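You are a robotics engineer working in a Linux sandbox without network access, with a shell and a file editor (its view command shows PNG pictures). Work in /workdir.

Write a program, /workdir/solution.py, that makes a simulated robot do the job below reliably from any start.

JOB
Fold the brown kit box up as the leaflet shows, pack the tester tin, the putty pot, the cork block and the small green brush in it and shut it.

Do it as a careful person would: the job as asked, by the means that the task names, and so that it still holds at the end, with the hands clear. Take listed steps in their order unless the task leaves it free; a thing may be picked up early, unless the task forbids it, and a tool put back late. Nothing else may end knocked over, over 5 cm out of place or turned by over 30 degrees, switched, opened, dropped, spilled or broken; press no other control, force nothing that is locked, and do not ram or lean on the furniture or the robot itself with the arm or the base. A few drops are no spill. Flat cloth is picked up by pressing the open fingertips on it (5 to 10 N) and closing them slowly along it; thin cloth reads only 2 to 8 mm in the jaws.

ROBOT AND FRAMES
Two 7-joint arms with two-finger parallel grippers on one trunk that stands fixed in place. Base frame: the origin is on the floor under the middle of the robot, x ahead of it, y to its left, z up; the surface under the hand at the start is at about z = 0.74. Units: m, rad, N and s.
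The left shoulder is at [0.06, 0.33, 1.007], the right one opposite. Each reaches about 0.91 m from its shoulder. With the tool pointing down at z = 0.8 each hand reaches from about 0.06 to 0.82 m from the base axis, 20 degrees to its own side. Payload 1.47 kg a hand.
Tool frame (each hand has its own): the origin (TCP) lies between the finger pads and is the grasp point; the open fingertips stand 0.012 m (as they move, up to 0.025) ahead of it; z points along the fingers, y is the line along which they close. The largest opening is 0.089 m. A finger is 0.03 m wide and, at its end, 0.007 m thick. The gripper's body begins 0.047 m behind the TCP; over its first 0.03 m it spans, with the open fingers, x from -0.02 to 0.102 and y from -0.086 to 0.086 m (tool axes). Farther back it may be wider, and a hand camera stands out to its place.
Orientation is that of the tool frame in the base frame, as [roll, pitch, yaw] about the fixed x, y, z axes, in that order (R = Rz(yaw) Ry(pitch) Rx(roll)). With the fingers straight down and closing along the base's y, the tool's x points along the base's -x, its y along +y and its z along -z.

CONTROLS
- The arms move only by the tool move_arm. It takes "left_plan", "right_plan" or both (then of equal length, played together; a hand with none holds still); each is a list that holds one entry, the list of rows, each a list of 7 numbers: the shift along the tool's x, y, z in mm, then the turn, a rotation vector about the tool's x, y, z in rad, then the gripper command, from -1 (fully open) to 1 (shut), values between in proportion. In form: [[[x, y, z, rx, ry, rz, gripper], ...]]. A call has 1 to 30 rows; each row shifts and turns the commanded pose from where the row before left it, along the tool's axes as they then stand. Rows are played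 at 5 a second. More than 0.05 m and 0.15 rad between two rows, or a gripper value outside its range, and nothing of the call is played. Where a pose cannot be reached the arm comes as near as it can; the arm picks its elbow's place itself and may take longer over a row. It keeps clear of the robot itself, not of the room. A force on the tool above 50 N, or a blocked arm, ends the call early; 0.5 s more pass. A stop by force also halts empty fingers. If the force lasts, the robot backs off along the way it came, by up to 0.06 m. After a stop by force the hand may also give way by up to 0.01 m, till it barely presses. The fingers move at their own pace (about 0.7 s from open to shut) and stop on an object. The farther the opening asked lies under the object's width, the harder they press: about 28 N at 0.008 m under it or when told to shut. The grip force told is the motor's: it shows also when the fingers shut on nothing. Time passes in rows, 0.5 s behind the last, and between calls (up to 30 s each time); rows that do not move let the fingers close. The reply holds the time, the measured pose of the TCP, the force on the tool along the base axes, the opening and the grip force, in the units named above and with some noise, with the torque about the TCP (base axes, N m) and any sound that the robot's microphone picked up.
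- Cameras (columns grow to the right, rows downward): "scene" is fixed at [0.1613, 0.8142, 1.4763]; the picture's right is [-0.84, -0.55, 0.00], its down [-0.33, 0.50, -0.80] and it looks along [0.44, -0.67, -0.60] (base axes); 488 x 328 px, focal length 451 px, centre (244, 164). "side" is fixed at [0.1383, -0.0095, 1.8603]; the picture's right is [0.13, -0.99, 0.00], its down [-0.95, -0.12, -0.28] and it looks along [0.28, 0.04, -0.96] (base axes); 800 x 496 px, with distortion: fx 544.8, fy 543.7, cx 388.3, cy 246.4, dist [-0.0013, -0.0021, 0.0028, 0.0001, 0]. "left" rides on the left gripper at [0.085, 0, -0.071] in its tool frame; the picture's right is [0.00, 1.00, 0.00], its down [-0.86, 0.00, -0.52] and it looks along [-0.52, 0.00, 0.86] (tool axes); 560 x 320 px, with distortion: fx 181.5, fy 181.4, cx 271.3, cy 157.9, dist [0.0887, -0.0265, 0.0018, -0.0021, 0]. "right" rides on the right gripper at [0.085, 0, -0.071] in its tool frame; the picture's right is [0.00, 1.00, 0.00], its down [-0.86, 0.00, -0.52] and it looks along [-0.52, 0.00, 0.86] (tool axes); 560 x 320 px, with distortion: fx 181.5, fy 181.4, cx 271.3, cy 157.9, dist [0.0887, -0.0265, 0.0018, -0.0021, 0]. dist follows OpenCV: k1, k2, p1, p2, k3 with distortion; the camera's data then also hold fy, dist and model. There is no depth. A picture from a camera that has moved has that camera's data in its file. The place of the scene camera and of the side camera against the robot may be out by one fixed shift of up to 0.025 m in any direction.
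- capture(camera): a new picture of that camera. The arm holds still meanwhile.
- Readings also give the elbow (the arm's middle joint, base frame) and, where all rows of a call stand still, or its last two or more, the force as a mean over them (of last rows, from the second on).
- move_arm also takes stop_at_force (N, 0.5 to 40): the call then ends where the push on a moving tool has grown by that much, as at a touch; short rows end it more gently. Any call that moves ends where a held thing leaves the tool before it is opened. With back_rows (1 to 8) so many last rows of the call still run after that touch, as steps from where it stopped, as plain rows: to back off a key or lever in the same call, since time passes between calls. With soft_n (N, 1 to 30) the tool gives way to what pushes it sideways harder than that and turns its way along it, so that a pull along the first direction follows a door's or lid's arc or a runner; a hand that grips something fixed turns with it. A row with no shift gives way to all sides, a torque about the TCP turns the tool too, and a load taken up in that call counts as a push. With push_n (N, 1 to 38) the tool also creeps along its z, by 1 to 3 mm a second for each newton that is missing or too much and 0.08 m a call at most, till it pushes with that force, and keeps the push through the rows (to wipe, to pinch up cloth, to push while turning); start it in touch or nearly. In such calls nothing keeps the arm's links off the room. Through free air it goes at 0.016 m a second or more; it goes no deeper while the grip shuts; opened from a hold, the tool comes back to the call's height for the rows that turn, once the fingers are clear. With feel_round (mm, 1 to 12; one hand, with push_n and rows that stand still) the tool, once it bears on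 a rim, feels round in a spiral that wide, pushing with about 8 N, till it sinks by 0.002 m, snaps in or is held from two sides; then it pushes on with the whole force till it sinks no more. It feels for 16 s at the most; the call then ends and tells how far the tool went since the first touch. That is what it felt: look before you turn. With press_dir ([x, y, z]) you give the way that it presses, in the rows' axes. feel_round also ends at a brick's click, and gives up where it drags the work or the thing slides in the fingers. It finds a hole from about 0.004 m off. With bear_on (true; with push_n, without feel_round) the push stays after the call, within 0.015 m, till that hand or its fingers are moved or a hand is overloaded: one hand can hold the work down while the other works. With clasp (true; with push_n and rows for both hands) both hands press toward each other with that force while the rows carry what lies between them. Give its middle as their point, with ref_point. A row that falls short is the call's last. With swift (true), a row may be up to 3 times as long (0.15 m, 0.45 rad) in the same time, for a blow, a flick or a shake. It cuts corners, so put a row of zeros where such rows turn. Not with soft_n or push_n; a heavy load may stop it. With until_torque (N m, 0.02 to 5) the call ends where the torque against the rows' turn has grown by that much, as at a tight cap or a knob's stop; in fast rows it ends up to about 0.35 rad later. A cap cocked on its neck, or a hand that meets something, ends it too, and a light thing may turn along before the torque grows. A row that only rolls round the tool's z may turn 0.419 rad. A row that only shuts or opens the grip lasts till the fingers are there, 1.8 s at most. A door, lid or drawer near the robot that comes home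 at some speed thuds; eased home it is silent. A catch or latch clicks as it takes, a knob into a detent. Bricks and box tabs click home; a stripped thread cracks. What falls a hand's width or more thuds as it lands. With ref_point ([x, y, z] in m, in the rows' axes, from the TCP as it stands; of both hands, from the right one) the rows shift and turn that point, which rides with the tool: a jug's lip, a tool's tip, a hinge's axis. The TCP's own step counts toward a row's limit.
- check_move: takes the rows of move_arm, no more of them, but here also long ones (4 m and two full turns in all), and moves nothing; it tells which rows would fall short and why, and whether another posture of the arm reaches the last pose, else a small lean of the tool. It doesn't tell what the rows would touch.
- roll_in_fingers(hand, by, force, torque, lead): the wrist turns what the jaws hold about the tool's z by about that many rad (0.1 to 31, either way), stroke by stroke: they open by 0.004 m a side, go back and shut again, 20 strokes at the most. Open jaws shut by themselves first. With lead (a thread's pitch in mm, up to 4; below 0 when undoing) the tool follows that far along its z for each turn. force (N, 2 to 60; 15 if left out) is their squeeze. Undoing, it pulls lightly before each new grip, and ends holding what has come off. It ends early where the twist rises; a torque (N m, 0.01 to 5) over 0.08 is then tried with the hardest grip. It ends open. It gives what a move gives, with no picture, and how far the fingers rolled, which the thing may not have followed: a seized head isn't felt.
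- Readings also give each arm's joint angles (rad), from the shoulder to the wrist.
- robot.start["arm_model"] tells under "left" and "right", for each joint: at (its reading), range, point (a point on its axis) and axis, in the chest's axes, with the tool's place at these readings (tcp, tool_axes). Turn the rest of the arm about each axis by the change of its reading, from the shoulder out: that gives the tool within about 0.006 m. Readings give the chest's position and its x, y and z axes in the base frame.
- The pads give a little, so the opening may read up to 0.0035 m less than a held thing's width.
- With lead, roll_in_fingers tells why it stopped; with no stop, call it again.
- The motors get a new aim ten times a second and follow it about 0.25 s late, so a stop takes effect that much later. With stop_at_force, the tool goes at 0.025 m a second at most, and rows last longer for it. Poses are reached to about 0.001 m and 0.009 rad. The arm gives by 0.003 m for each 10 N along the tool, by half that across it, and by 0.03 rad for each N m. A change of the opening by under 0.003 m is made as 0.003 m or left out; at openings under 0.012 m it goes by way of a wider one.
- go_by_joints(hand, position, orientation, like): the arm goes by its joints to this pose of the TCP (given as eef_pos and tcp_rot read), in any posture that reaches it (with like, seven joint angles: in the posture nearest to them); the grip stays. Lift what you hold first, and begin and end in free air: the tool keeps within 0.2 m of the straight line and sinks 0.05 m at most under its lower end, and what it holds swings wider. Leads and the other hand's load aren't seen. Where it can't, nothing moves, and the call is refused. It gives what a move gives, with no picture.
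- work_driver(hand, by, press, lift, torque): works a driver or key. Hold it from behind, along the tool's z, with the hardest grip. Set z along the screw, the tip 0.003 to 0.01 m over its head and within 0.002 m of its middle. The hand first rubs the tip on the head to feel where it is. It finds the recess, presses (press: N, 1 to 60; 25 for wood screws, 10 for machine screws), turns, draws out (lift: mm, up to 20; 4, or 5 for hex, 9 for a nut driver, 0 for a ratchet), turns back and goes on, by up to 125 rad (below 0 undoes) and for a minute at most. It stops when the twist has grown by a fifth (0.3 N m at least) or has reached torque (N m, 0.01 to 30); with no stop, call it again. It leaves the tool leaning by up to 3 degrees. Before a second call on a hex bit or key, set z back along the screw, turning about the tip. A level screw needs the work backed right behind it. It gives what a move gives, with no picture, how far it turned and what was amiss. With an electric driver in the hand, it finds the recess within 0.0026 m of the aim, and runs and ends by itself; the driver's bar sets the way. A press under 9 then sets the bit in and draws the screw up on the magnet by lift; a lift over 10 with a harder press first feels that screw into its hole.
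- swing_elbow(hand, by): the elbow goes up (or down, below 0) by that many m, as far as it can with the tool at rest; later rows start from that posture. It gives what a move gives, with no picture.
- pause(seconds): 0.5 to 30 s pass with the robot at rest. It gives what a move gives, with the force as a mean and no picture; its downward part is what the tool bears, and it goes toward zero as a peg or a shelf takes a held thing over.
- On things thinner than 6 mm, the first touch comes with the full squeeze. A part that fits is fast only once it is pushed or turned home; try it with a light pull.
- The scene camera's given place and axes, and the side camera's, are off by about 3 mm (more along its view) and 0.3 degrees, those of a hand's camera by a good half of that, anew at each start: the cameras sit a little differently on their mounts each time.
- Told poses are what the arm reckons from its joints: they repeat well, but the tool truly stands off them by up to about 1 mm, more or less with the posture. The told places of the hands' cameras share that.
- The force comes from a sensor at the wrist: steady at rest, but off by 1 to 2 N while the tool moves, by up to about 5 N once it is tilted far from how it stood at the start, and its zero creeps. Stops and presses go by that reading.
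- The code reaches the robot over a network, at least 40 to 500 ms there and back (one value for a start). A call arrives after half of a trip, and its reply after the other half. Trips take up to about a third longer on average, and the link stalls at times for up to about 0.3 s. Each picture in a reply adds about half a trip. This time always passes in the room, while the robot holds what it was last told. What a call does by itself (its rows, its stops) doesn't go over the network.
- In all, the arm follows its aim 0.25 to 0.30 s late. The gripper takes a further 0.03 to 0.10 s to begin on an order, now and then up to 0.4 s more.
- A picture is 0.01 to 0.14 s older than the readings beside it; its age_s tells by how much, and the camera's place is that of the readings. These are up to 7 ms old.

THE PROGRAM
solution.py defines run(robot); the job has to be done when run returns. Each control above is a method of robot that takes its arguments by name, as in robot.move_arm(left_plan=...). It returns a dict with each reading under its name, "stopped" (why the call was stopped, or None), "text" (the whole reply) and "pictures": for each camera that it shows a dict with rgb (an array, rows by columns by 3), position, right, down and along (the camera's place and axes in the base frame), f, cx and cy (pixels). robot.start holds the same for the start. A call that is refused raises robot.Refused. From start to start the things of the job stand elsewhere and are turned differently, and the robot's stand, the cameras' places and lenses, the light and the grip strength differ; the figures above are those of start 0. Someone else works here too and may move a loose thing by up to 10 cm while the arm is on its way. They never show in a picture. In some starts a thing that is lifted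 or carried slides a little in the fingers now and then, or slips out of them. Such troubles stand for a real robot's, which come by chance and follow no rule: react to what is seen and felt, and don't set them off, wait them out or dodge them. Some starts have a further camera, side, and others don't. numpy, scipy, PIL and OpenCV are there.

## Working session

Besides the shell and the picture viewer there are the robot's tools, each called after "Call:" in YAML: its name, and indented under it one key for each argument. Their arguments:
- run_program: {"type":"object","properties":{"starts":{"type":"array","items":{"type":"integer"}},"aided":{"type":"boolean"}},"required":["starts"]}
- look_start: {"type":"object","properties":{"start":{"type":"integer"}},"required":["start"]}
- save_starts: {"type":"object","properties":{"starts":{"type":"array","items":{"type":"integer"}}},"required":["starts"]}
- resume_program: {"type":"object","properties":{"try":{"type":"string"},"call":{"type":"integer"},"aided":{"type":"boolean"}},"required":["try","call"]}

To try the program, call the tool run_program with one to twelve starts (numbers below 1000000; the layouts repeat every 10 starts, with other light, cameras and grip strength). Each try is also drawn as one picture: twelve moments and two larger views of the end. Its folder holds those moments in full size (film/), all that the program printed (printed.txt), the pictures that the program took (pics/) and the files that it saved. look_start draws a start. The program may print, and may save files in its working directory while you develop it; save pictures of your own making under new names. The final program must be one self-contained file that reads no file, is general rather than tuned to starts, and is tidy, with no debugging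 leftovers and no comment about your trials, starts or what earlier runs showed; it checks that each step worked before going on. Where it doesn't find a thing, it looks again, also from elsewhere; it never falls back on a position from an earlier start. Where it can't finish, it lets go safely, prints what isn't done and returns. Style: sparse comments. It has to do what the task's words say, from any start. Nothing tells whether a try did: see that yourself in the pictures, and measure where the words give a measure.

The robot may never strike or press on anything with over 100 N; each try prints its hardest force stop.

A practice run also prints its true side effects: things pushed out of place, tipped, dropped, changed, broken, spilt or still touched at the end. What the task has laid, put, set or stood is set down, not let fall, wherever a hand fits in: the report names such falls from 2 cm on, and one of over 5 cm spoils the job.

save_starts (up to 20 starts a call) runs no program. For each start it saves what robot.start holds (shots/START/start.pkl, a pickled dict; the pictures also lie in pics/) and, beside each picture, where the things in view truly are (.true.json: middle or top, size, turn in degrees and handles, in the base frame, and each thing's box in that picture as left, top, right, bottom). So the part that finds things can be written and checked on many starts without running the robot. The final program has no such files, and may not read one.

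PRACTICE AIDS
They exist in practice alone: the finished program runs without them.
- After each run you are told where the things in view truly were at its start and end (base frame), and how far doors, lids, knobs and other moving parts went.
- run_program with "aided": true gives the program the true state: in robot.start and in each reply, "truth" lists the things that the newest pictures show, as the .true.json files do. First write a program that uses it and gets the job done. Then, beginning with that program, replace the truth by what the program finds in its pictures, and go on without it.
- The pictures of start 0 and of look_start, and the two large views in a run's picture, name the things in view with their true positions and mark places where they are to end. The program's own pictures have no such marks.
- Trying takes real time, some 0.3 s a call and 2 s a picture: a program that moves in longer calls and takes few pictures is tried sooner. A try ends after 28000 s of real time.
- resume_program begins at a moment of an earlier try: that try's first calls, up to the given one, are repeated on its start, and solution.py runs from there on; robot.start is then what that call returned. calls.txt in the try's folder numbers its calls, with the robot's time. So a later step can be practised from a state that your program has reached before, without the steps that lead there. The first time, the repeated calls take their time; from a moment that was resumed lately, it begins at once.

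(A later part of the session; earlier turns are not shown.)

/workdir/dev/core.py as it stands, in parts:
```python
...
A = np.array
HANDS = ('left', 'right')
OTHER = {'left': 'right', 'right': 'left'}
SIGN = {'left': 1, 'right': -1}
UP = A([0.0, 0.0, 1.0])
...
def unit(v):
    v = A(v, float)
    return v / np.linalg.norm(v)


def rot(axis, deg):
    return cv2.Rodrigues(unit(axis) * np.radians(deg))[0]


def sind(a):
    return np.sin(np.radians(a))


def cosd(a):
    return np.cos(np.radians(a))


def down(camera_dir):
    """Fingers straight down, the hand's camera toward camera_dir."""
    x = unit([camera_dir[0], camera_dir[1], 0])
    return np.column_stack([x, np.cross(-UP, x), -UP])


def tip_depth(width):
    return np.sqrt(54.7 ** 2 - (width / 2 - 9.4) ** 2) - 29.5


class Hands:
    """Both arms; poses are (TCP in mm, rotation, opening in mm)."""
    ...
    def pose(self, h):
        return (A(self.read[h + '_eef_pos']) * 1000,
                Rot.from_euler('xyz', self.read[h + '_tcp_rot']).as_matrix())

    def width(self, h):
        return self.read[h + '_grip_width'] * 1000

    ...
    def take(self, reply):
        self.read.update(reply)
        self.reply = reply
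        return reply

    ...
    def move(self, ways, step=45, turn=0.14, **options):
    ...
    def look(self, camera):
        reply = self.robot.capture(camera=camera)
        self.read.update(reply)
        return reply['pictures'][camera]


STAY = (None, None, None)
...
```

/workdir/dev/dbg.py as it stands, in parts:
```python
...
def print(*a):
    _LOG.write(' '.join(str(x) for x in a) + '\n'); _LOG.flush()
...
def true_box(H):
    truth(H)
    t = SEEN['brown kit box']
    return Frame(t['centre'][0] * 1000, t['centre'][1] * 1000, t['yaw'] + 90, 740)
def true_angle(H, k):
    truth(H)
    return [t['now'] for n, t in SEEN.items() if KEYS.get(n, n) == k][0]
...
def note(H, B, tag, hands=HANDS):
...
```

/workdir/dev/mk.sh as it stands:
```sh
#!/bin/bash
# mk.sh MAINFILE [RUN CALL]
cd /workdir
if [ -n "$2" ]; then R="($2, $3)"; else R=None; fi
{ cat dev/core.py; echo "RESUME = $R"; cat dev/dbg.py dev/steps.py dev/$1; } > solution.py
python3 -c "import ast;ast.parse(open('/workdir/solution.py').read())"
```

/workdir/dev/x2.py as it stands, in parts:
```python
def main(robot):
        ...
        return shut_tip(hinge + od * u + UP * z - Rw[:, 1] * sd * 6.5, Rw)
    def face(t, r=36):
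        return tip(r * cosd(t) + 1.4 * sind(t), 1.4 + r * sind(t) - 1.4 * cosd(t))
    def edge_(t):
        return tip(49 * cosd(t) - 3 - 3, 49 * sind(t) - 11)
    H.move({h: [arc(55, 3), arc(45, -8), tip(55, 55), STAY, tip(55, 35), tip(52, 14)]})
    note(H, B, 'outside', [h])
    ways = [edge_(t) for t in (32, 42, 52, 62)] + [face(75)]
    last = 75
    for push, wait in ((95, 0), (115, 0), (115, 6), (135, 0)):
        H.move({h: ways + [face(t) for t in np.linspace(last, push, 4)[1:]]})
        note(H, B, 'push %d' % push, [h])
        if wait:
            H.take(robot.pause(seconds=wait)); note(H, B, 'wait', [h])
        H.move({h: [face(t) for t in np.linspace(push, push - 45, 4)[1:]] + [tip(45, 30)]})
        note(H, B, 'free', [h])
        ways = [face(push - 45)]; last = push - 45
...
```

View /workdir/runs/015_start0/film.png

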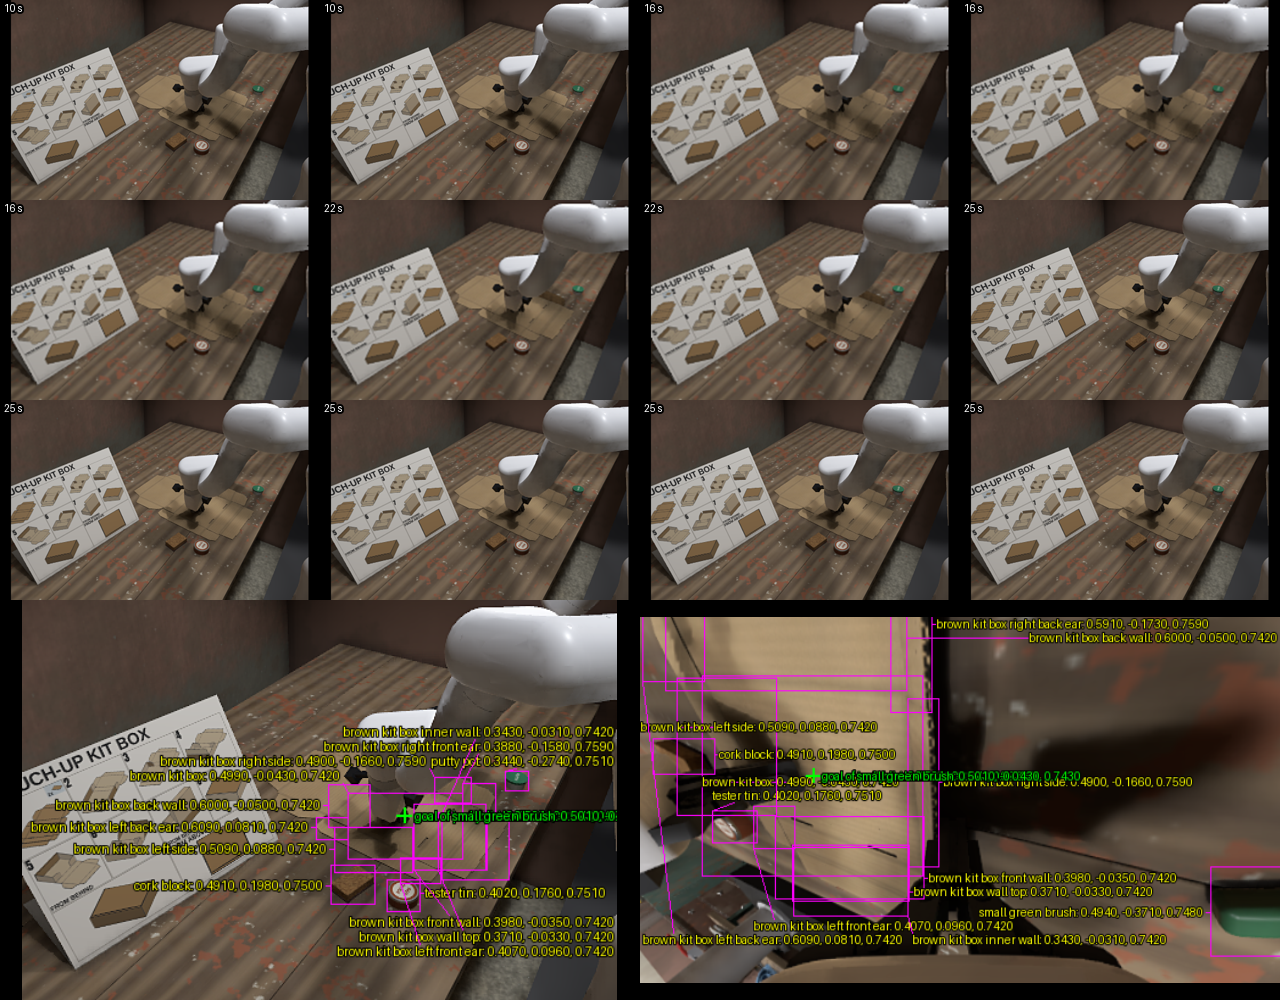

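```bash
cd /workdir; python3 - <<'E'
s=open('/workdir/dev/x2.py').read()
s=s[:s.index("    last = 75")]+'''    H.move({h: ways + [face(t) for t in np.linspace(75, 95, 4)[1:]]})
    note(H, B, 'push 95', [h])
    H.take(robot.pause(seconds=1)); note(H, B, 'wait', [h])
    H.take(robot.pause(seconds=6)); note(H, B, 'wait', [h])
    def sweep(a, b):
        return [face(t, 38) for t in np.linspace(a, b, int(abs(a - b) / 16) + 2)[1:]]
    H.move({h: sweep(95, 33)}); note(H, B, 'free', [h])
    last = 33
    for push, back in ((130, 48), (150, 58), (168, 66)):
        H.move({h: sweep(last, push)})
        note(H, B, 'push %d' % push, [h])
        H.move({h: sweep(push, back)})
        note(H, B, 'free', [h])
        last = back
    H.take(robot.pause(seconds=4)); note(H, B, 'wait', [h])
    H.look('scene')
'''
open('/workdir/dev/x2.py','w').write(s)
E
dev/mk.sh x2.py 15 17
```

```text
(no output)
```

Call:
resume_program:
  try: "015_start0"
  call: 17
  aided: true

```text
start 0: the program ran to its end; ended at 49 s after 11 calls; force stops 0; side effects: kit box is still touched; picture: runs/016_start0/film.png
truly, at the start (base frame, m): brown kit box middle [0.499, -0.045, 0.741], turned -94.0 degrees; tester tin middle [0.402, 0.176, 0.751], turned 90.0 degrees; brown kit box inside top [0.5, -0.045, 0.743], turned -94.0 degrees; putty pot middle [0.344, -0.274, 0.751], turned 96.0 degrees; cork block middle [0.491, 0.198, 0.75], turned 76.0 degrees; small green brush middle [0.494, -0.371, 0.748], turned -67.0 degrees; brown kit box right side middle [0.489, -0.176, 0.741], turned to 0.0 degrees (shut 90.0, open 0.0); brown kit box right front ear middle [0.387, -0.168, 0.741], turned to -0.0 degrees (shut 90.0, open 0.0); brown kit box right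 back ear middle [0.589, -0.183, 0.741], turned to 0.0 degrees (shut 90.0, open 0.0); brown kit box left front ear middle [0.406, 0.093, 0.741], turned to -0.0 degrees (shut 90.0, open 0.0); brown kit box right lid wing middle [0.69, -0.18, 0.741], turned to 0.0 degrees (shut 90.0, open 0.0); brown kit box front wall middle [0.398, -0.038, 0.741], turned to -0.0 degrees (shut 90.0, open 0.0); brown kit box back wall middle [0.6, -0.053, 0.741], turned to -0.0 degrees (shut 90.0, open 0.0); brown kit box wall top middle [0.37, -0.036, 0.741], turned to -0.0 degrees (shut 90.0, open 0.0); brown kit box left side middle [0.508, 0.086, 0.741], turned to 0.0 degrees (shut 90.0, open 0.0); brown kit box inner wall middle [0.343, -0.034, 0.741], turned to -0.0 degrees (shut 90.0, open 0.0)
truly, at the end (base frame, m): brown kit box middle [0.499, -0.043, 0.741], turned -94.0 degrees; tester tin middle [0.402, 0.176, 0.751], turned 90.0 degrees; brown kit box inside top [0.501, -0.043, 0.743], turned -94.0 degrees; putty pot middle [0.344, -0.274, 0.751], turned 96.0 degrees; cork block middle [0.491, 0.198, 0.75], turned 76.0 degrees; small green brush middle [0.494, -0.371, 0.748], turned -67.0 degrees; brown kit box right side middle [0.491, -0.155, 0.766], turned to 77.4 degrees (shut 90.0, open 0.0); brown kit box left side middle [0.509, 0.088, 0.742], turned to 0.0 degrees (shut 90.0, open 0.0); brown kit box right back ear middle [0.59, -0.17, 0.764], turned to -16.4 degrees (shut 90.0, open 0.0); brown kit box right front ear middle [0.39, -0.155, 0.764], turned to -16.4 degrees (shut 90.0, open 0.0); brown kit box front wall middle [0.398, -0.036, 0.742], turned to 0.0 degrees (shut 90.0, open 0.0); brown kit box back wall middle [0.6, -0.051, 0.742], turned to 0.0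 degrees (shut 90.0, open 0.0); brown kit box wall top middle [0.371, -0.034, 0.742], turned to -0.0 degrees (shut 90.0, open 0.0); brown kit box left front ear middle [0.407, 0.095, 0.742], turned to 0.0 degrees (shut 90.0, open 0.0); brown kit box left back ear middle [0.61, 0.08, 0.742], turned to 0.0 degrees (shut 90.0, open 0.0); brown kit box inner wall middle [0.343, -0.032, 0.742], turned to -0.0 degrees (shut 90.0, open 0.0)
truly, parts that move: brown kit box right side turns from 90 (shut) to 0 (open) degrees: 0 at the start, 0 to 147.3 on the way, 77.4 at the end; brown kit box right front ear turns from 90 (shut) to 0 (open) degrees: -0 at the start, -25.9 to -0 on the way, -16.4 at the end; brown kit box right back ear turns from 90 (shut) to 0 (open) degrees: 0 at the start, -25.8 to 0 on the way, -16.4 at the end; brown kit box left front ear turns from 90 (shut) to 0 (open) degrees: -0 at the start, -0 to -0 on the way, 0 at the end; brown kit box right lid wing turns from 90 (shut) to 0 (open) degrees: 0 at the start, 0 to 0 on the way, 0 at the end; brown kit box front wall turns from 90 (shut) to 0 (open) degrees: -0 at the start, -0 to -0 on the way, 0 at the end; brown kit box back wall turns from 90 (shut) to 0 (open) degrees: -0 at the start, -0 to -0 on the way, 0 at the end; brown kit box wall top turns from 90 (shut) to 0 (open) degrees: -0 at the start, -0 to -0 on the way, -0 at the end
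```

```bash
cd /workdir; tail -n +17 runs/016*/log.txt; cat runs/016*/printed.txt | tail
```

```text
#16  20.0 outside   r[  -0.4 -162.4   11.1] F[-0.7 -0.1  0.9] w0 rs=30 box[-0.  2.  1.] 0 t0
#17  22.3 push 95   r[   0.1 -109.4   34.5] F[-1.  -3.5 -0.6] w0 rs=96 box[-0.  2.  1.] 0 t0
#18  24.0 wait      r[   0.4 -109.3   34.4] F[-1.1 -3.2 -0.1] w0 rs=97 box[-0.  2.  1.] 0 t0
#19  30.6 wait      r[   0.3 -109.1   34.4] F[-0.9 -2.9 -0.2] w0 rs=97 box[-0.  2.  1.] 0 t0
#20  32.1 free      r[  -0.3 -142.9   18. ] F[-0.6  0.1  0.7] w0 rs=56 box[-0.  2.  1.] 0 t0
#21  34.2 push 130  r[  1.  -87.9  29.2] F[-0.8 -3.5  2.2] w0 rs=127 box[-0.  2.  1.] 0 t0
#22  36.1 free      r[  -0.3 -136.7   26.1] F[-0.7 -0.2  0.7] w0 rs=63 box[-0.  2.  1.] 0 t0
#23  38.2 push 150  r[  0.7 -80.9  23. ] F[-5.6 -7.6 11.5] w0 rbe=-10 rfe=-10 rs=140 box[-0.  2.  1.] 0 t0
#24  40.2 free      r[   0.  -131.2   29.9] F[-0.5 -0.3  0.7] w0 rs=71 box[-0.  2.  1.] 0 t0
#25  42.3 push 168  r[  0.8 -78.2  19.6] F[-13.8 -13.3  28.9] w0 rbe=-26 rfe=-26 rs=147 box[-0.  2.  1.] 0 t0
#26  44.4 free      r[  -0.3 -126.6   32.8] F[-0.9 -0.2  0.8] w0 rbe=-16 rfe=-16 rs=78 box[-0.  2.  1.] 0 t0
#27  49.0 wait      r[  -0.2 -126.5   32.8] F[-0.8 -0.1  0.8] w0 rbe=-16 rfe=-16 rs=77 box[-0.  2.  1.] 0 t0
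```

```bash
cd /workdir; python3 - <<'E'
s=open('/workdir/dev/x2.py').read()
s=s[:s.index("    last = 33")]+'''    H.move({h: sweep(33, 130)})
    note(H, B, 'push', [h])
    for waits, back in (((1, 4, 5), 60), ((1, 9, 10), 72)):
        for w in waits:
            H.take(robot.pause(seconds=w)); note(H, B, 'wait', [h])
        H.move({h: sweep(130, back)})
        note(H, B, 'free', [h])
        if back == 60:
            H.move({h: sweep(back, 130)})
            note(H, B, 'push', [h])
    H.take(robot.pause(seconds=6)); note(H, B, 'wait', [h])
'''
open('/workdir/dev/x2.py','w').write(s)
E
dev/mk.sh x2.py 16 21
```

```text
(no output)
```

Call:
resume_program:
  try: "016_start0"
  call: 21
  aided: true

```text
start 0: the program ran to its end; ended at 80 s after 10 calls; force stops 0; side effects: kit box is still touched; kit box right side is still touched; picture: runs/017_start0/film.png
truly, at the start (base frame, m): brown kit box middle [0.499, -0.045, 0.741], turned -94.0 degrees; tester tin middle [0.402, 0.176, 0.751], turned 90.0 degrees; brown kit box inside top [0.5, -0.045, 0.743], turned -94.0 degrees; putty pot middle [0.344, -0.274, 0.751], turned 96.0 degrees; cork block middle [0.491, 0.198, 0.75], turned 76.0 degrees; small green brush middle [0.494, -0.371, 0.748], turned -67.0 degrees; brown kit box right side middle [0.489, -0.176, 0.741], turned to 0.0 degrees (shut 90.0, open 0.0); brown kit box right front ear middle [0.387, -0.168, 0.741], turned to -0.0 degrees (shut 90.0, open 0.0); brown kit box right back ear middle [0.589, -0.183, 0.741], turned to 0.0 degrees (shut 90.0, open 0.0); brown kit box left front ear middle [0.406, 0.093, 0.741], turned to -0.0 degrees (shut 90.0, open 0.0); brown kit box right lid wing middle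 [0.69, -0.18, 0.741], turned to 0.0 degrees (shut 90.0, open 0.0); brown kit box front wall middle [0.398, -0.038, 0.741], turned to -0.0 degrees (shut 90.0, open 0.0); brown kit box back wall middle [0.6, -0.053, 0.741], turned to -0.0 degrees (shut 90.0, open 0.0); brown kit box wall top middle [0.37, -0.036, 0.741], turned to -0.0 degrees (shut 90.0, open 0.0); brown kit box left side middle [0.508, 0.086, 0.741], turned to 0.0 degrees (shut 90.0, open 0.0); brown kit box inner wall middle [0.343, -0.034, 0.741], turned to -0.0 degrees (shut 90.0, open 0.0)
truly, at the end (base frame, m): brown kit box middle [0.499, -0.043, 0.741], turned -94.0 degrees; tester tin middle [0.402, 0.176, 0.751], turned 90.0 degrees; brown kit box inside top [0.501, -0.043, 0.743], turned -94.0 degrees; putty pot middle [0.344, -0.274, 0.751], turned 96.0 degrees; cork block middle [0.491, 0.198, 0.75], turned 76.0 degrees; small green brush middle [0.494, -0.371, 0.748], turned -67.0 degrees; brown kit box right side middle [0.491, -0.154, 0.766], turned to 79.4 degrees (shut 90.0, open 0.0); brown kit box left side middle [0.509, 0.087, 0.742], turned to 0.0 degrees (shut 90.0, open 0.0); brown kit box right back ear middle [0.592, -0.161, 0.766], turned to 0.0 degrees (shut 90.0, open 0.0); brown kit box front wall middle [0.398, -0.036, 0.742], turned to 0.0 degrees (shut 90.0, open 0.0); brown kit box right front ear middle [0.389, -0.146, 0.766], turned to 0.0 degrees (shut 90.0, open 0.0); brown kit box back wall middle [0.6, -0.051, 0.742], turned to 0.0 degrees (shut 90.0, open 0.0); brown kit box wall top middle [0.371, -0.034, 0.742], turned to -0.0 degrees (shut 90.0, open 0.0); brown kit box left front ear middle [0.407, 0.095, 0.742], turned to 0.0 degrees (shut 90.0,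 open 0.0); brown kit box left back ear middle [0.61, 0.08, 0.742], turned to 0.0 degrees (shut 90.0, open 0.0); brown kit box inner wall middle [0.343, -0.032, 0.742], turned to -0.0 degrees (shut 90.0, open 0.0)
truly, parts that move: brown kit box right side turns from 90 (shut) to 0 (open) degrees: 0 at the start, 0 to 128 on the way, 79.4 at the end; brown kit box right front ear turns from 90 (shut) to 0 (open) degrees: -0 at the start, -0 to -0 on the way, 0 at the end; brown kit box right back ear turns from 90 (shut) to 0 (open) degrees: 0 at the start, 0 to 0 on the way, 0 at the end; brown kit box left front ear turns from 90 (shut) to 0 (open) degrees: -0 at the start, -0 to -0 on the way, 0 at the end; brown kit box right lid wing turns from 90 (shut) to 0 (open) degrees: 0 at the start, 0 to 0 on the way, 0 at the end; brown kit box front wall turns from 90 (shut) to 0 (open) degrees: -0 at the start, -0 to -0 on the way, 0 at the end; brown kit box back wall turns from 90 (shut) to 0 (open) degrees: -0 at the start, -0 to -0 on the way, 0 at the end; brown kit box wall top turns from 90 (shut) to 0 (open) degrees: -0 at the start, -0 to -0 on the way, -0 at the end
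```

```bash
cd /workdir; tail -n +21 runs/017*/log.txt; cat runs/017*/printed.txt | tail
```

```text
#20  32.1 free      r[  -0.3 -142.9   18. ] F[-0.6  0.1  0.7] w0 rs=56 box[-0.  2.  1.] 0 t0
#21  34.2 push      r[  1.  -87.9  29.2] F[-0.8 -3.5  2.2] w0 rs=127 box[-0.  2.  1.] 0 t0
#22  35.9 wait      r[  0.9 -87.8  29.2] F[-0.4 -3.5  1.9] w0 rs=127 box[-0.  2.  1.] 0 t0
#23  40.5 wait      r[  0.9 -87.6  29.1] F[-0.2 -3.4  1.8] w0 rs=127 box[-0.  2.  1.] 0 t0
#24  46.3 wait      r[  0.9 -87.6  29.1] F[-0.2 -3.3  1.6] w0 rs=127 box[-0.  2.  1.] 0 t0
#25  48.0 free      r[   0.1 -130.4   31.1] F[-0.7  0.1  0.9] w0 rs=75 box[-0.  2.  1.] 0 t0
#26  49.7 push      r[ -0.1 -87.5  29.2] F[-1.5 -2.8  2. ] w0 rs=128 box[-0.  2.  1.] 0 t0
#27  51.3 wait      r[ -0.1 -87.5  29.1] F[-1.3 -2.9  2. ] w0 rs=128 box[-0.  2.  1.] 0 t0
#28  61.0 wait      r[ -0.  -87.5  29.1] F[-1.2 -2.9  1.9] w0 rs=128 box[-0.  2.  1.] 0 t0
#29  71.6 wait      r[ -0.  -87.5  29.1] F[-1.1 -2.9  1.9] w0 rs=128 box[-0.  2.  1.] 0 t0
#30  73.1 free      r[  -0.1 -123.4   34.7] F[-0.9 -0.2  0.9] w0 rs=79 box[-0.  2.  1.] 0 t0
#31  79.8 wait      r[  -0.  -123.3   34.7] F[-0.9 -0.6  0.6] w0 rs=79 box[-0.  2.  1.] 0 t0
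```

```bash
cd /workdir; sed -n 40,52p runs/008_start0/log.txt; cat runs/006_start0/log.txt | head -30; python3 - <<'E'
import cv2,numpy as np
a=cv2.imread('start0/pics/000_left.png'); b=cv2.imread('runs/011_start0/pics/'+sorted(__import__('os').listdir('runs/011_start0/pics'))[-3].replace('.json','.png'))
print(sorted(__import__('os').listdir('runs/011_start0/pics')))
E
```

```text
lift 2 tip[ -0.3 157.9  -0.7] l [ -0.2 163.7  23.8] F[-0.6  6.9  0.5] rs=6 box[1. 2. 1.] 0 t0
lift 4 tip[  0.1 157.5   0.8] l [  0.1 163.3  25.3] F[-0.3  6.8 -0.5] ls=2 rs=6 box[1. 2. 1.] 0 t0
lift 6 tip[  0.  157.7   3. ] l [  0.1 163.5  27.5] F[-0.1  6.7 -1.2] ls=4 rs=6 box[1. 2. 1.] 0 t0
lift 8 tip[ -0.  157.4   4.8] l [  0.  163.2  29.3] F[ 0.2  6.6 -1.4] ls=7 rs=6 box[1. 2. 1.] 0 t0
lift 11 tip[ -0.1 156.7   8.2] l [ -0.  162.5  32.7] F[ 1.6  6.8 -1.9] ls=10 rs=6 box[1. 2. 1.] 0 t0
lift 15 tip[ -0.2 156.2  11.2] l [ -0.1 162.   35.7] F[ 1.   6.7 -1.9] ls=14 rs=6 box[1. 2. 1.] 0 t0
lift 20 tip[ -0.  148.8  19.3] l [  0.  154.8  43.7] F[-0. -0.  0.] rs=6 box[1. 2. 1.] 0 t0
  stopped: stopped in row 5 (left hand): the force on the tool changed by as much
bear       l [ 1.8 69.8 26.5] F[-5.7  3.6 16.8] box[ 0. -1.  1.] 0 t0
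low        r [  -0.8 -171.8   24.3] F[-0.1  0.1 -0.1] box[ 1. -1.  1.] 0 t0
push -167  r [  -0.9 -167.    24.4] F[-0.  -0.2  0.5] l [ 2.3 69.5 26.5] F[-6.6  4.3 20.4] box[ 1. -1.  1.] 0 t0
push -165  r [  -0.4 -164.7   24.4] F[-0.2  0.1  0.1] l [ 2.3 69.5 26.5] F[-6.4  4.3 20.3] box[ 1. -1.  1.] 0 t0
push -164  r [  -0.2 -164.    24.3] F[-0.3  0.1  0.2] l [ 2.4 69.4 26.5] F[-6.2  4.1 20.2] box[ 1. -1.  1.] 0 t0
push -163  r [  -0.1 -163.2   24.4] F[-0.1 -0.   0.4] l [ 2.5 69.4 26.5] F[-6.1  4.  20.1] box[ 1. -1.  1.] 0 t0
push -162  r [  -0.5 -162.4   24.4] F[-0.3 -2.   0.2] l [ 2.5 69.3 26.5] F[-5.9  4.  20. ] box[ 1. -1.  1.] 0 t0
push -161  r [  -0.4 -162.3   24.4] F[-0.1 -3.2  0.1] l [ 2.6 69.3 26.5] F[-5.9  4.  20. ] box[ 1. -1.  1.] 0 t0
lift 2     r [  -0.4 -162.3   26.1] F[-0.1 -2.9 -0. ] rs=2 box[ 1. -1.  1.] 0 t0
lift 4     r [  -0.3 -162.4   27.7] F[-0.  -2.6 -0.8] rs=4 box[ 1. -1.  1.] 0 t0
lift 7     r [  -0.7 -160.    31.5] F[-0.2 -0.5 -0. ] box[ 1. -1.  1.] 0 t0
lift 10    r [  -0.1 -160.3   34.2] F[-0.2 -0.   0.2] box[ 1. -1.  1.] 0 t0
lift 15    r [  -0.9 -158.6   39.2] F[-0.2  0.2  0.2] box[ 1. -1.  1.] 0 t0
lift 20    r [  -0.7 -156.4   44.4] F[-0.3  0.1  0.1] box[ 1. -1.  1.] 0 t0
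fold 10    r [  -0.5 -153.5   44.5] F[-0.3 -0.1  0.1] box[ 1. -1.  1.] 0 t0
fold 20    r [  -0.  -142.9   44.1] F[-0.1  0.2  0.2] box[ 1. -1.  1.] 0 t0
fold 30    r [  -0.4 -133.2   44.6] F[-0.2  0.1 -0.1] box[ 1. -1.  1.] 0 t0
fold 40    r [  -0.8 -123.4   44.6] F[-0.1  0.1  0.1] box[ 1. -2.  1.] 0 t0
fold 49    r [  -0.7 -114.    44.1] F[-0.3 -0.  -0. ] box[ 1. -2.  1.] 0 t0
fold 55    r [  -0.6 -108.2   44.1] F[-0.2 -0.   0.1] box[ 1. -2.  1.] 0 t0
fold 60    r [  -0.9 -102.9   44.3] F[-0.2  0.   0.1] box[ 1. -2.  1.] 0 t0
back 55    r [  -0.9 -107.8   43.7] F[-0.2  0.   0.2] box[ 2. -2.  1.] 0 t0
back 50    r [  -0.8 -112.9   44.2] F[-0.3 -0.1  0.2] box[ 2. -2.  1.] 0 t0
back 45    r [  -0.6 -118.2   44.4] F[-0.1  0.   0.1] box[ 2. -2.  1.] 0 t0
back 40    r [  -0.7 -123.1   44.8] F[-0.1  0.   0.2] box[ 2. -2.  1.] 0 t0
back 30    r [  -0.5 -133.2   44.3] F[-0.2 -0.1  0.2] box[ 2. -2.  1.] 0 t0
back 20    r [  -0.9 -142.9   43.8] F[-0.2 -0.   0.2] box[ 2. -2.  1.] 0 t0
back 0     r [  -0.5 -162.9   44.4] F[-0.3 -0.1  0.2] box[ 2. -2.  1.] 0 t0
wait       r [  -0.4 -162.8   44.4] F[-0.2  0.1  0.1] box[ 2. -2.  1.] 0 t0
['000_left.json', '000_left.png', '000_right.json', '000_right.png', '000_scene.json', '000_scene.png', '000_side.json', '000_side.png', '002_left.json', '002_left.png', '003_right.json', '003_right.png', '011_right.json', '011_right.png', '012_scene.json', '012_scene.png']
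```

```bash
cd /workdir; cat > dev/steps.py <<'E'
CARD = 2.8
FINGER = 6.0


def tip(p, R, w=0.0):
    return (A(p, float) - R[:, 2] * tip_depth(w), R, w)


def span(a, b, step):
    return np.linspace(a, b, int(np.ceil(abs(b - a) / step)) + 1)[1:]


class Crease:
    """Poses of a fingertip's leading edge in the plane across a crease: u outward, z up."""

    def __init__(self, foot, out, R, width=0.0):
        self.foot, self.out, self.R, self.width = foot, out, R, width
        self.side = -np.sign(R[:, 1] @ out)

    def edge(self, w):
        return A([0, self.side * (w / 2 + FINGER), tip_depth(w)])

    def at(self, u, z, w=None):
        w = self.width if w is None else w
        return (self.foot + self.out * u + UP * z - self.R @ self.edge(w), self.R, w)

    def where(self, H, h):
        p, Q = H.pose(h)
        d = p + Q @ self.edge(H.width(h)) - self.foot
        return A([d @ self.out, d[2]])

    def arc(self, t, r):
        return self.at(r * cosd(t) + 1.4 * sind(t), r * sind(t) + 1.4 * (1 - cosd(t)))


class Job:
    def __init__(self, robot):
        self.H = Hands(robot)
        self.B = true_box(self.H)
        self.holder = None

    def wait(self, seconds):
        self.H.take(self.H.robot.pause(seconds=seconds))

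    def holder_pose(self, h, lean=25):
        return rot(self.B.d(-SIGN[h], 0), lean) @ down(self.B.d(1, 0))

    def press_ways(self, h, x, y, R, force=32, brace=(0, 0)):
        p = tip(self.B.p(x, y, CARD + 1), R)[0]
        radial = unit([p[0] - 60, p[1] - 330 * SIGN[h], 0])
        q = p - force * (0.48 * UP + 0.2 * radial)
        return [(p + 3 * UP, R, 0), ((p + q) / 2, R, 0), (q, R, 0), (q + 0.6 * self.B.d(*brace), R, 0)]

    def lift_ways(self, h, z):
        p = self.H.aim[h][0]
        return [(A([p[0], p[1], max(p[2], self.B.o[2] + z)]), None, None)]

    def take_places(self, h, work, hold):
        """The other hand comes over the spot that it will press, this one to its work."""
        o = OTHER[h]
        Rh = self.holder_pose(o)
        ways = {k: self.lift_ways(k, 100) for k in HANDS}
        self.H.move({h: ways[h] + work, o: ways[o] + [tip(self.B.p(*hold, 80), Rh), tip(self.B.p(*hold, 15), Rh)]}, swift=True)
        return Rh

    def find_edge(self, h, C, length, holding):
        ways = [C.at(length + 9, 4), C.at(length + 8, -1), C.at(length + 3, -1), C.at(length - 1, -1), C.at(length - 5.5, -1), STAY]
        self.H.move({h: ways, **holding})
        note(self.H, self.B, 'edge')
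        u, z = C.where(self.H, h)
        print('edge', u - length, z)
        C.foot = C.foot + C.out * (u - length) + UP * (z - 0.7)

    def fold_side(self, h):
        H, B, s, o = self.H, self.B, SIGN[h], OTHER[h]
        C = Crease(B.p(0, s * 106.5, 0), B.d(0, s), down(B.d(1, 0)))
        hold = (0, -s * 25)
        Rh = self.take_places(h, [C.at(59, 85), C.at(59, 15)], hold)
        self.find_edge(h, C, 49, {o: self.press_ways(o, *hold, Rh, brace=(0, 6 * s))})
        squeeze = lambda t: np.interp(t, [0, 10, 60, 100, 125], [6.5, 10, 10, 6.5, 3])
        H.move({h: [C.arc(t, 49 - squeeze(t)) for t in (0, 3, 7, 12, 19, 28, 40, 52, 65, 80, 95, 110, 125, 140, 152)]})
        note(H, B, 'over')
        self.wait(7)
        note(H, B, 'held', [h])
        H.move({h: [C.arc(t, 48) for t in (135, 118, 100, 85)] + [C.arc(75, 60)]})
        note(H, B, 'free', [h])

    def fold_ear(self, h, end):
        H, B, s = self.H, self.B, SIGN[h]
        R = down(B.d(1, 0))

        def at(t, gap=0, z=20):
            along = A([end * cosd(t), -s * sind(t)])
            normal = A([end * sind(t), s * cosd(t)])
            corner = A([15 * np.clip(normal[0] * 4, -1, 1), FINGER * np.clip(normal[1] * 4, -1, 1)])
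            return tip(B.p(*(A([end * 73.2, s * 109]) + 44 * along + (1.4 + gap) * normal + corner), z), R)
        H.move({h: self.lift_ways(h, 90) + [at(0, 20, 66), at(0, 20)]})
        H.move({h: [at(t) for t in (0, 15, 35, 55, 75, 90, 105, 125, 145, 165)]})
        note(H, B, 'ear', [h])
        H.move({h: [at(145), at(125), at(105), at(90, 5), at(85, 8, 66)]})
        note(H, B, 'free', [h])
E
cat > dev/x3.py <<'E'
def main(robot):
    J = Job(robot); H = J.H; B = J.B
    H.move({h: [(B.p(0, SIGN[h] * 170, 200), down(B.d(0, -SIGN[h])), None), (B.p(0, SIGN[h] * 120, 150), down(B.d(1, 0)), None)] for h in HANDS}, swift=True)
    H.look('left'); H.look('right')
    J.fold_side('right')
    if true_angle(H, 'rs') < 60: raise Abort
    J.B = true_box(H)
    J.fold_side('left')
    if true_angle(H, 'ls') < 60: raise Abort
    J.B = true_box(H)
    J.fold_ear('left', -1)
    J.fold_ear('left', 1)
    H.look('left')
E
dev/mk.sh x3.py
```

```text
(no output)
```

Call:
run_program:
  starts: [0]
  aided: true

```text
start 0: the program ran to its end; ended at 52 s after 20 calls; force stops 0; side effects: kit box is still touched; picture: runs/018_start0/film.png
truly, at the start (base frame, m): brown kit box middle [0.499, -0.045, 0.741], turned -94.0 degrees; tester tin middle [0.402, 0.176, 0.751], turned 90.0 degrees; brown kit box inside top [0.5, -0.045, 0.743], turned -94.0 degrees; putty pot middle [0.344, -0.274, 0.751], turned 96.0 degrees; cork block middle [0.491, 0.198, 0.75], turned 76.0 degrees; small green brush middle [0.494, -0.371, 0.748], turned -67.0 degrees; brown kit box right side middle [0.489, -0.176, 0.741], turned to 0.0 degrees (shut 90.0, open 0.0); brown kit box right front ear middle [0.387, -0.168, 0.741], turned to -0.0 degrees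 (shut 90.0, open 0.0); brown kit box right back ear middle [0.589, -0.183, 0.741], turned to 0.0 degrees (shut 90.0, open 0.0); brown kit box left front ear middle [0.406, 0.093, 0.741], turned to -0.0 degrees (shut 90.0, open 0.0); brown kit box right lid wing middle [0.69, -0.18, 0.741], turned to 0.0 degrees (shut 90.0, open 0.0); brown kit box front wall middle [0.398, -0.038, 0.741], turned to -0.0 degrees (shut 90.0, open 0.0); brown kit box back wall middle [0.6, -0.053, 0.741], turned to -0.0 degrees (shut 90.0, open 0.0); brown kit box wall top middle [0.37, -0.036, 0.741], turned to -0.0 degrees (shut 90.0, open 0.0); brown kit box left side middle [0.508, 0.086, 0.741], turned to 0.0 degrees (shut 90.0, open 0.0); brown kit box inner wall middle [0.343, -0.034, 0.741], turned to -0.0 degrees (shut 90.0, open 0.0)
truly, at the end (base frame, m): brown kit box middle [0.498, -0.044, 0.741], turned -94.0 degrees; tester tin middle [0.402, 0.176, 0.751], turned 90.0 degrees; brown kit box inside top [0.499, -0.045, 0.743], turned -94.0 degrees; putty pot middle [0.344, -0.274, 0.751], turned 96.0 degrees; cork block middle [0.491, 0.198, 0.75], turned 76.0 degrees; small green brush middle [0.494, -0.371, 0.748], turned -67.0 degrees; brown kit box left back ear middle [0.578, 0.036, 0.772], turned to 86.5 degrees (shut 90.0, open 0.0); brown kit box right side middle [0.49, -0.152, 0.766], turned to 86.2 degrees (shut 90.0, open 0.0); brown kit box back wall middle [0.599, -0.052, 0.742], turned to 0.0 degrees (shut 90.0, open 0.0); brown kit box front wall middle [0.396, -0.037, 0.741], turned to -0.0 degrees (shut 90.0, open 0.0); brown kit box right back ear middle [0.589, -0.165, 0.766], turned to -12.5 degrees (shut 90.0, open 0.0); brown kit box left side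 middle [0.506, 0.068, 0.765], turned to 75.1 degrees (shut 90.0, open 0.0); brown kit box right front ear middle [0.388, -0.151, 0.766], turned to -12.5 degrees (shut 90.0, open 0.0); brown kit box wall top middle [0.369, -0.035, 0.742], turned to 0.0 degrees (shut 90.0, open 0.0); brown kit box left lid wing middle [0.706, 0.062, 0.742], turned to 0.0 degrees (shut 90.0, open 0.0); brown kit box left front ear middle [0.427, 0.046, 0.773], turned to 83.0 degrees (shut 90.0, open 0.0)
truly, parts that move: brown kit box right side turns from 90 (shut) to 0 (open) degrees: 0 at the start, 0 to 146.6 on the way, 86.2 at the end; brown kit box right front ear turns from 90 (shut) to 0 (open) degrees: -0 at the start, -27.9 to -0 on the way, -12.5 at the end; brown kit box right back ear turns from 90 (shut) to 0 (open) degrees: 0 at the start, -27.9 to 0 on the way, -12.5 at the end; brown kit box left front ear turns from 90 (shut) to 0 (open) degrees: -0 at the start, -27.3 to 162.5 on the way, 83 at the end; brown kit box right lid wing turns from 90 (shut) to 0 (open) degrees: 0 at the start, 0 to 0 on the way, 0 at the end; brown kit box front wall turns from 90 (shut) to 0 (open) degrees: -0 at the start, -0 to -0 on the way, -0 at the end; brown kit box back wall turns from 90 (shut) to 0 (open) degrees: -0 at the start, -0 to -0 on the way, 0 at the end; brown kit box wall top turns from 90 (shut) to 0 (open) degrees: -0 at the start, -0 to -0 on the way, 0 at the end
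```

```bash
cd /workdir; cat runs/018*/log.txt; cat runs/018*/printed.txt | tail
```

```text
#5   6.9 edge      l[ 0.2 25.6  2.9] F[-3.7  6.3 23.5] w0 r[   0.  -161.4   -0.1] F[-0.7 -7.9  4.3] w0 box[0. 0. 1.] 0 t0
edge -0.14371079868697478 -0.14826015919368274
#6  10.6 over      l[ 0.3 25.7  2.9] F[-3.4  6.4 23.3] w0 r[ -0.5 -77.7  26.7] F[-5.2 -8.2 11.1] w0 rbe=-15 rfe=-15 rs=143 box[0. 0. 1.] 0 t0
#7  18.2 held      r[  0.  -76.4  24.9] F[-3.7 -6.6  7.3] w0 rbe=-28 rfe=-28 rs=147 box[0. 0. 1.] 0 t0
#8  19.9 free      r[  -0.1 -129.3   58.1] F[-0.1  0.1 -0.3] w0 rbe=-12 rfe=-12 rs=86 box[0. 0. 1.] 0 t0
#10  23.7 edge      l[  0.  162.3  -0.6] F[-1.9  8.8  2.3] w0 r[ -0.1 -26.    3. ] F[-5.9 -6.9 30.3] w0 rbe=-12 rfe=-12 rs=86 box[-2. -0.  1.] 0 t0
edge 0.7864541012159023 -0.63107283346028
#11  27.4 over      l[ 0.3 78.8 26.9] F[-5.1  9.6  9.3] w0 r[  0.1 -26.1   3.1] F[-5.3 -6.9 29.8] w0 lbe=-13 lfe=-13 ls=142 rbe=-12 rfe=-12 rs=86 box[-2. -0.  1.] 0 t0
#12  35.1 held      l[ 0.5 77.4 25.2] F[-3.1  7.5  5.9] w0 lbe=-27 lfe=-27 ls=146 rbe=-12 rfe=-12 rs=86 box[-2. -0.  1.] 0 t0
#13  36.9 free      l[  0.1 130.1  58. ] F[-0.   0.1  0. ] w0 lbe=-12 lfe=-12 ls=86 rbe=-12 rfe=-12 rs=86 box[-2. -0.  1.] 0 t0
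#15  41.6 ear       l[-46.3  89.6  19.9] F[ 0.1 -0.3  0.6] w0 lbe=-12 lfe=162 ls=76 rbe=-12 rfe=-12 rs=86 box[0. 0. 1.] 0 t0
#16  43.6 free      l[-101.6   68.6   66.1] F[0.1 0.2 0. ] w0 lbe=-12 lfe=83 ls=76 rbe=-12 rfe=-12 rs=86 box[0. 0. 1.] 0 t0
#18  49.7 ear       l[47.1 90.1 20. ] F[ 0.3 -0.5  0.3] w0 lbe=162 lfe=83 ls=75 rbe=-12 rfe=-12 rs=86 box[-0.  1.  1.] 0 t0
#19  51.6 free      l[101.5  68.7  65.5] F[-0.   0.1  0. ] w0 lbe=86 lfe=83 ls=75 rbe=-12 rfe=-12 rs=86 box[1. 1. 1.] 0 t0
```

```bash
cd /workdir; cat >> dev/steps.py <<'E'

    def ear_at(self, h, end, t, gap=0, z=20):
        s = SIGN[h]
        along = A([end * cosd(t), -s * sind(t)])
        normal = A([end * sind(t), s * cosd(t)])
        corner = A([15 * np.clip(normal[0] * 4, -1, 1), FINGER * np.clip(normal[1] * 4, -1, 1)])
        return tip(self.B.p(*(A([end * 73.2, s * 109]) + 44 * along + (1.4 + gap) * normal + corner), z), down(self.B.d(1, 0)))

    def fold_ears(self, h, holding):
        H, B, s = self.H, self.B, SIGN[h]
        beside = lambda x, y: tip(B.p(x, s * y, 28), down(B.d(1, 0)))
        sweep = lambda end: [self.ear_at(h, end, t) for t in (0, 15, 35, 55, 75, 90, 105, 125, 145, 165)]
        back = lambda end: [self.ear_at(h, end, t) for t in (145, 125, 105)] + [self.ear_at(h, end, 88, 6)]
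        H.move({h: [self.ear_at(h, 1, 0, 22)] * 3 + sweep(1), **holding})
        note(H, B, 'ear', [h])
        H.move({h: back(1) + [beside(98, 140), beside(-112, 142)] + sweep(-1)})
        note(H, B, 'ear', [h])
        H.move({h: back(-1) + [beside(-98, 140), beside(-45, 140), beside(-45, 122), beside(-45, 113), beside(-45, 113), beside(-45, 135)]})
        note(H, B, 'nudged', [h])

    def front_wall(self, h):
        H, B, s = self.H, self.B, SIGN[h]
        C = Crease(B.p(-129, s * 15, 0), B.d(-1, 0), down(B.d(0, s)), 50)
        H.move({h: self.lift_ways(h, 85) + [C.at(61, 70), C.at(61, 15)]}, swift=True)
        self.find_edge(h, C, 51, {})
        squeeze = lambda t: np.interp(t, [0, 10, 50, 75], [7, 13, 13, 10])
        H.move({h: [C.arc(t, 51 - squeeze(t)) for t in (0, 3, 7, 12, 19, 28, 40, 52, 64, 75)]})
        note(H, B, 'bent')
        H.move({h: [C.arc(58, 45), C.arc(42, 50), C.arc(32, 62), C.at(60, 5)]})
        note(H, B, 'free', [h])

        def on_inner(wall, roll, below=12):
            total = wall + roll
            e = lambda t: A([cosd(t), sind(t)])
            p = A([-52.5, 1.4]) + 49.1 * e(wall) + 6.7 * e(wall + roll / 2) + 47.7 * e(total) + 1.4 * e(total - 90)
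            p = p - below * e(max(total, 90)) - A([FINGER * np.clip((total - 170) / 20, 0, 1), 0])
            return C.at(p[0], max(p[1], 3))
        H.move({h: [on_inner(*k) for k in ((0, 12), (0, 25), (4, 38), (10, 50), (20, 60), (32, 66), (45, 70))]})
        note(H, B, 'half', [h])
        H.move({h: [on_inner(*k) for k in ((57, 70), (69, 70), (80, 70))]})
        note(H, B, 'up', [h])
        H.move({h: [on_inner(*k) for k in ((88, 72), (92, 80), (92, 92))]})
        note(H, B, 'level', [h])
        H.move({h: [on_inner(*k) for k in ((92, 105), (92, 120), (92, 135))]})
        note(H, B, 'rolled', [h])
        R = C.R
        mid = C.foot - C.out * 52.5
        pinch = lambda x, z, w: tip(mid - C.out * x + UP * z, R, w)
        H.move({h: [pinch(10, 21, 36), pinch(7, 16, 22), pinch(4, 14, 12), STAY]})
        note(H, B, 'pinch', [h])
        H.move({h: [pinch(3.3, 14, 0), STAY, STAY]})
        note(H, B, 'shut', [h])
        H.move({h: [pinch(3.3, 14, 35), STAY, STAY]})
        note(H, B, 'open', [h])
E
python3 - <<'E'
s=open('/workdir/dev/x3.py').read()
s=s.replace("    H.look('left')\n","")+'''    H.look('left')
    J.B = B = true_box(H)
    R = down(B.d(1, 0))
    H.move({'left': [tip(B.p(*p), R) for p in ((45, 140, 66), (45, 140, 28), (45, 122, 28), (45, 113, 28), (45, 113, 28), (45, 135, 28))]})
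    note(H, B, 'nudged', ['left'])
    hold = (30, 40)
    Rh = J.take_places('right', [J.ear_at('right', 1, 0, 22, 80), J.ear_at('right', 1, 0, 22, 40)], hold)
    J.fold_ears('right', {'left': J.press_ways('left', *hold, Rh, brace=(-5, 0))})
    H.look('scene'); H.look('right')
    J.B = true_box(H)
    J.front_wall('right')
    H.look('scene'); H.look('right')
'''
open('/workdir/dev/x3.py','w').write(s)
E
cat dev/x3.py; dev/mk.sh x3.py 18 20
```

```text
def main(robot):
    J = Job(robot); H = J.H; B = J.B
    H.move({h: [(B.p(0, SIGN[h] * 170, 200), down(B.d(0, -SIGN[h])), None), (B.p(0, SIGN[h] * 120, 150), down(B.d(1, 0)), None)] for h in HANDS}, swift=True)
    H.look('left'); H.look('right')
    J.fold_side('right')
    if true_angle(H, 'rs') < 60: raise Abort
    J.B = true_box(H)
    J.fold_side('left')
    if true_angle(H, 'ls') < 60: raise Abort
    J.B = true_box(H)
    J.fold_ear('left', -1)
    J.fold_ear('left', 1)
    H.look('left')
    J.B = B = true_box(H)
    R = down(B.d(1, 0))
    H.move({'left': [tip(B.p(*p), R) for p in ((45, 140, 66), (45, 140, 28), (45, 122, 28), (45, 113, 28), (45, 113, 28), (45, 135, 28))]})
    note(H, B, 'nudged', ['left'])
    hold = (30, 40)
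    Rh = J.take_places('right', [J.ear_at('right', 1, 0, 22, 80), J.ear_at('right', 1, 0, 22, 40)], hold)
    J.fold_ears('right', {'left': J.press_ways('left', *hold, Rh, brace=(-5, 0))})
    H.look('scene'); H.look('right')
    J.B = true_box(H)
    J.front_wall('right')
    H.look('scene'); H.look('right')
```

Call:
resume_program:
  try: "018_start0"
  call: 20
  aided: true

```text
start 0: the program ran to its end; ended at 76 s after 11 calls; force stops 0; side effects: none; picture: runs/019_start0/film.png
truly, at the start (base frame, m): brown kit box middle [0.499, -0.045, 0.741], turned -94.0 degrees; tester tin middle [0.402, 0.176, 0.751], turned 90.0 degrees; brown kit box inside top [0.5, -0.045, 0.743], turned -94.0 degrees; putty pot middle [0.344, -0.274, 0.751], turned 96.0 degrees; cork block middle [0.491, 0.198, 0.75], turned 76.0 degrees; small green brush middle [0.494, -0.371, 0.748], turned -67.0 degrees; brown kit box right side middle [0.489, -0.176, 0.741], turned to 0.0 degrees (shut 90.0, open 0.0); brown kit box right front ear middle [0.387, -0.168, 0.741], turned to -0.0 degrees (shut 90.0, open 0.0); brown kit box right back ear middle [0.589, -0.183, 0.741], turned to 0.0 degrees (shut 90.0, open 0.0); brown kit box left front ear middle [0.406, 0.093, 0.741], turned to -0.0 degrees (shut 90.0, open 0.0); brown kit box right lid wing middle [0.69, -0.18, 0.741], turned to 0.0 degrees (shut 90.0, open 0.0); brown kit box front wall middle [0.398, -0.038, 0.741], turned to -0.0 degrees (shut 90.0, open 0.0); brown kit box back wall middle [0.6, -0.053, 0.741], turned to -0.0 degrees (shut 90.0, open 0.0); brown kit box wall top middle [0.37, -0.036, 0.741], turned to -0.0 degrees (shut 90.0, open 0.0); brown kit box left side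 middle [0.508, 0.086, 0.741], turned to 0.0 degrees (shut 90.0, open 0.0); brown kit box inner wall middle [0.343, -0.034, 0.741], turned to -0.0 degrees (shut 90.0, open 0.0)
truly, at the end (base frame, m): brown kit box middle [0.494, -0.051, 0.742], turned -94.0 degrees; tester tin middle [0.402, 0.176, 0.751], turned 90.0 degrees; brown kit box inside top [0.495, -0.052, 0.743], turned -94.0 degrees; putty pot middle [0.344, -0.274, 0.751], turned 96.0 degrees; cork block middle [0.491, 0.198, 0.75], turned 76.0 degrees; small green brush middle [0.494, -0.371, 0.748], turned -67.0 degrees; brown kit box left back ear middle [0.575, 0.032, 0.774], turned to 86.4 degrees (shut 90.0, open 0.0); brown kit box inner wall middle [0.338, -0.04, 0.742], turned to 0.0 degrees (shut 90.0, open 0.0); brown kit box left side middle [0.502, 0.064, 0.765], turned to 69.2 degrees (shut 90.0, open 0.0); brown kit box wall top middle [0.365, -0.042, 0.742], turned to -0.0 degrees (shut 90.0, open 0.0); brown kit box front wall middle [0.393, -0.044, 0.742], turned to 0.0 degrees (shut 90.0, open 0.0); brown kit box back wall middle [0.595, -0.059, 0.742], turned to 0.0 degrees (shut 90.0, open 0.0); brown kit box left front ear middle [0.424, 0.042, 0.775], turned to 82.9 degrees (shut 90.0, open 0.0); brown kit box right front ear middle [0.412, -0.124, 0.768], turned to 85.3 degrees (shut 90.0, open 0.0); brown kit box right back ear middle [0.563, -0.137, 0.767], turned to 85.9 degrees (shut 90.0, open 0.0); brown kit box left lid wing middle [0.702, 0.054, 0.742], turned to 0.1 degrees (shut 90.0, open 0.0)
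truly, parts that move: brown kit box right side turns from 90 (shut) to 0 (open) degrees: 0 at the start, 0 to 146.6 on the way, 86.8 at the end; brown kit box right front ear turns from 90 (shut) to 0 (open) degrees: -0 at the start, -27.9 to 165.4 on the way, 85.3 at the end; brown kit box right back ear turns from 90 (shut) to 0 (open) degrees: 0 at the start, -27.9 to 160.2 on the way, 85.9 at the end; brown kit box left front ear turns from 90 (shut) to 0 (open) degrees: -0 at the start, -27.3 to 162.5 on the way, 82.9 at the end; brown kit box right lid wing turns from 90 (shut) to 0 (open) degrees: 0 at the start, 0 to 0 on the way, 0 at the end; brown kit box front wall turns from 90 (shut) to 0 (open) degrees: -0 at the start, -0 to 0.2 on the way, 0 at the end; brown kit box back wall turns from 90 (shut) to 0 (open) degrees: -0 at the start, -0 to -0 on the way, 0 at the end; brown kit box wall top turns from 90 (shut) to 0 (open) degrees: -0 at the start, -0 to -0 on the way, -0 at the end
```

```bash
cd /workdir; tail -n +15 runs/019*/log.txt; cat runs/019*/printed.txt | tail
```

```text
#21  54.3 nudged    l[ 45.2 134.9  28.4] F[ 0.3  0.1 -0.1] w0 lbe=86 lfe=83 ls=86 rbe=-12 rfe=-12 rs=86 box[0. 0. 1.] 0 t0
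#23  60.3 ear       r[ 46.7 -90.6  20. ] F[-0.1  0.6  0.2] w0 lbe=86 lfe=83 ls=78 rbe=160 rfe=-12 rs=74 box[-2. -1.  1.] 0 t0
#24  65.5 ear       r[-45.7 -89.7  19.6] F[0.1 0.6 0.5] w0 lbe=86 lfe=83 ls=76 rbe=86 rfe=165 rs=78 box[-2. -2.  1.] -1 t0
#25  68.6 nudged    r[ -45.  -134.3   27.5] F[-0.   0.2 -0.1] w0 lbe=86 lfe=83 ls=75 rbe=86 rfe=85 rs=87 box[-2. -2.  1.] -1 t0
#29  73.7 edge      l[35.4 54.2 10.5] F[-0.9 10.2 35.7] w0 r[-208.8  -15.5   -1.3] F[-10.1  -2.5   4.1] w53 lbe=86 lfe=83 ls=72 rbe=86 rfe=85 rs=87 box[ 0. -1.  1.] 0 t0
edge -3.8166941906305496 -1.3771395224414391
stopped: stopped in row 4 (right hand): the held thing left the tool; the commanded pose is now the measured one
abort
```

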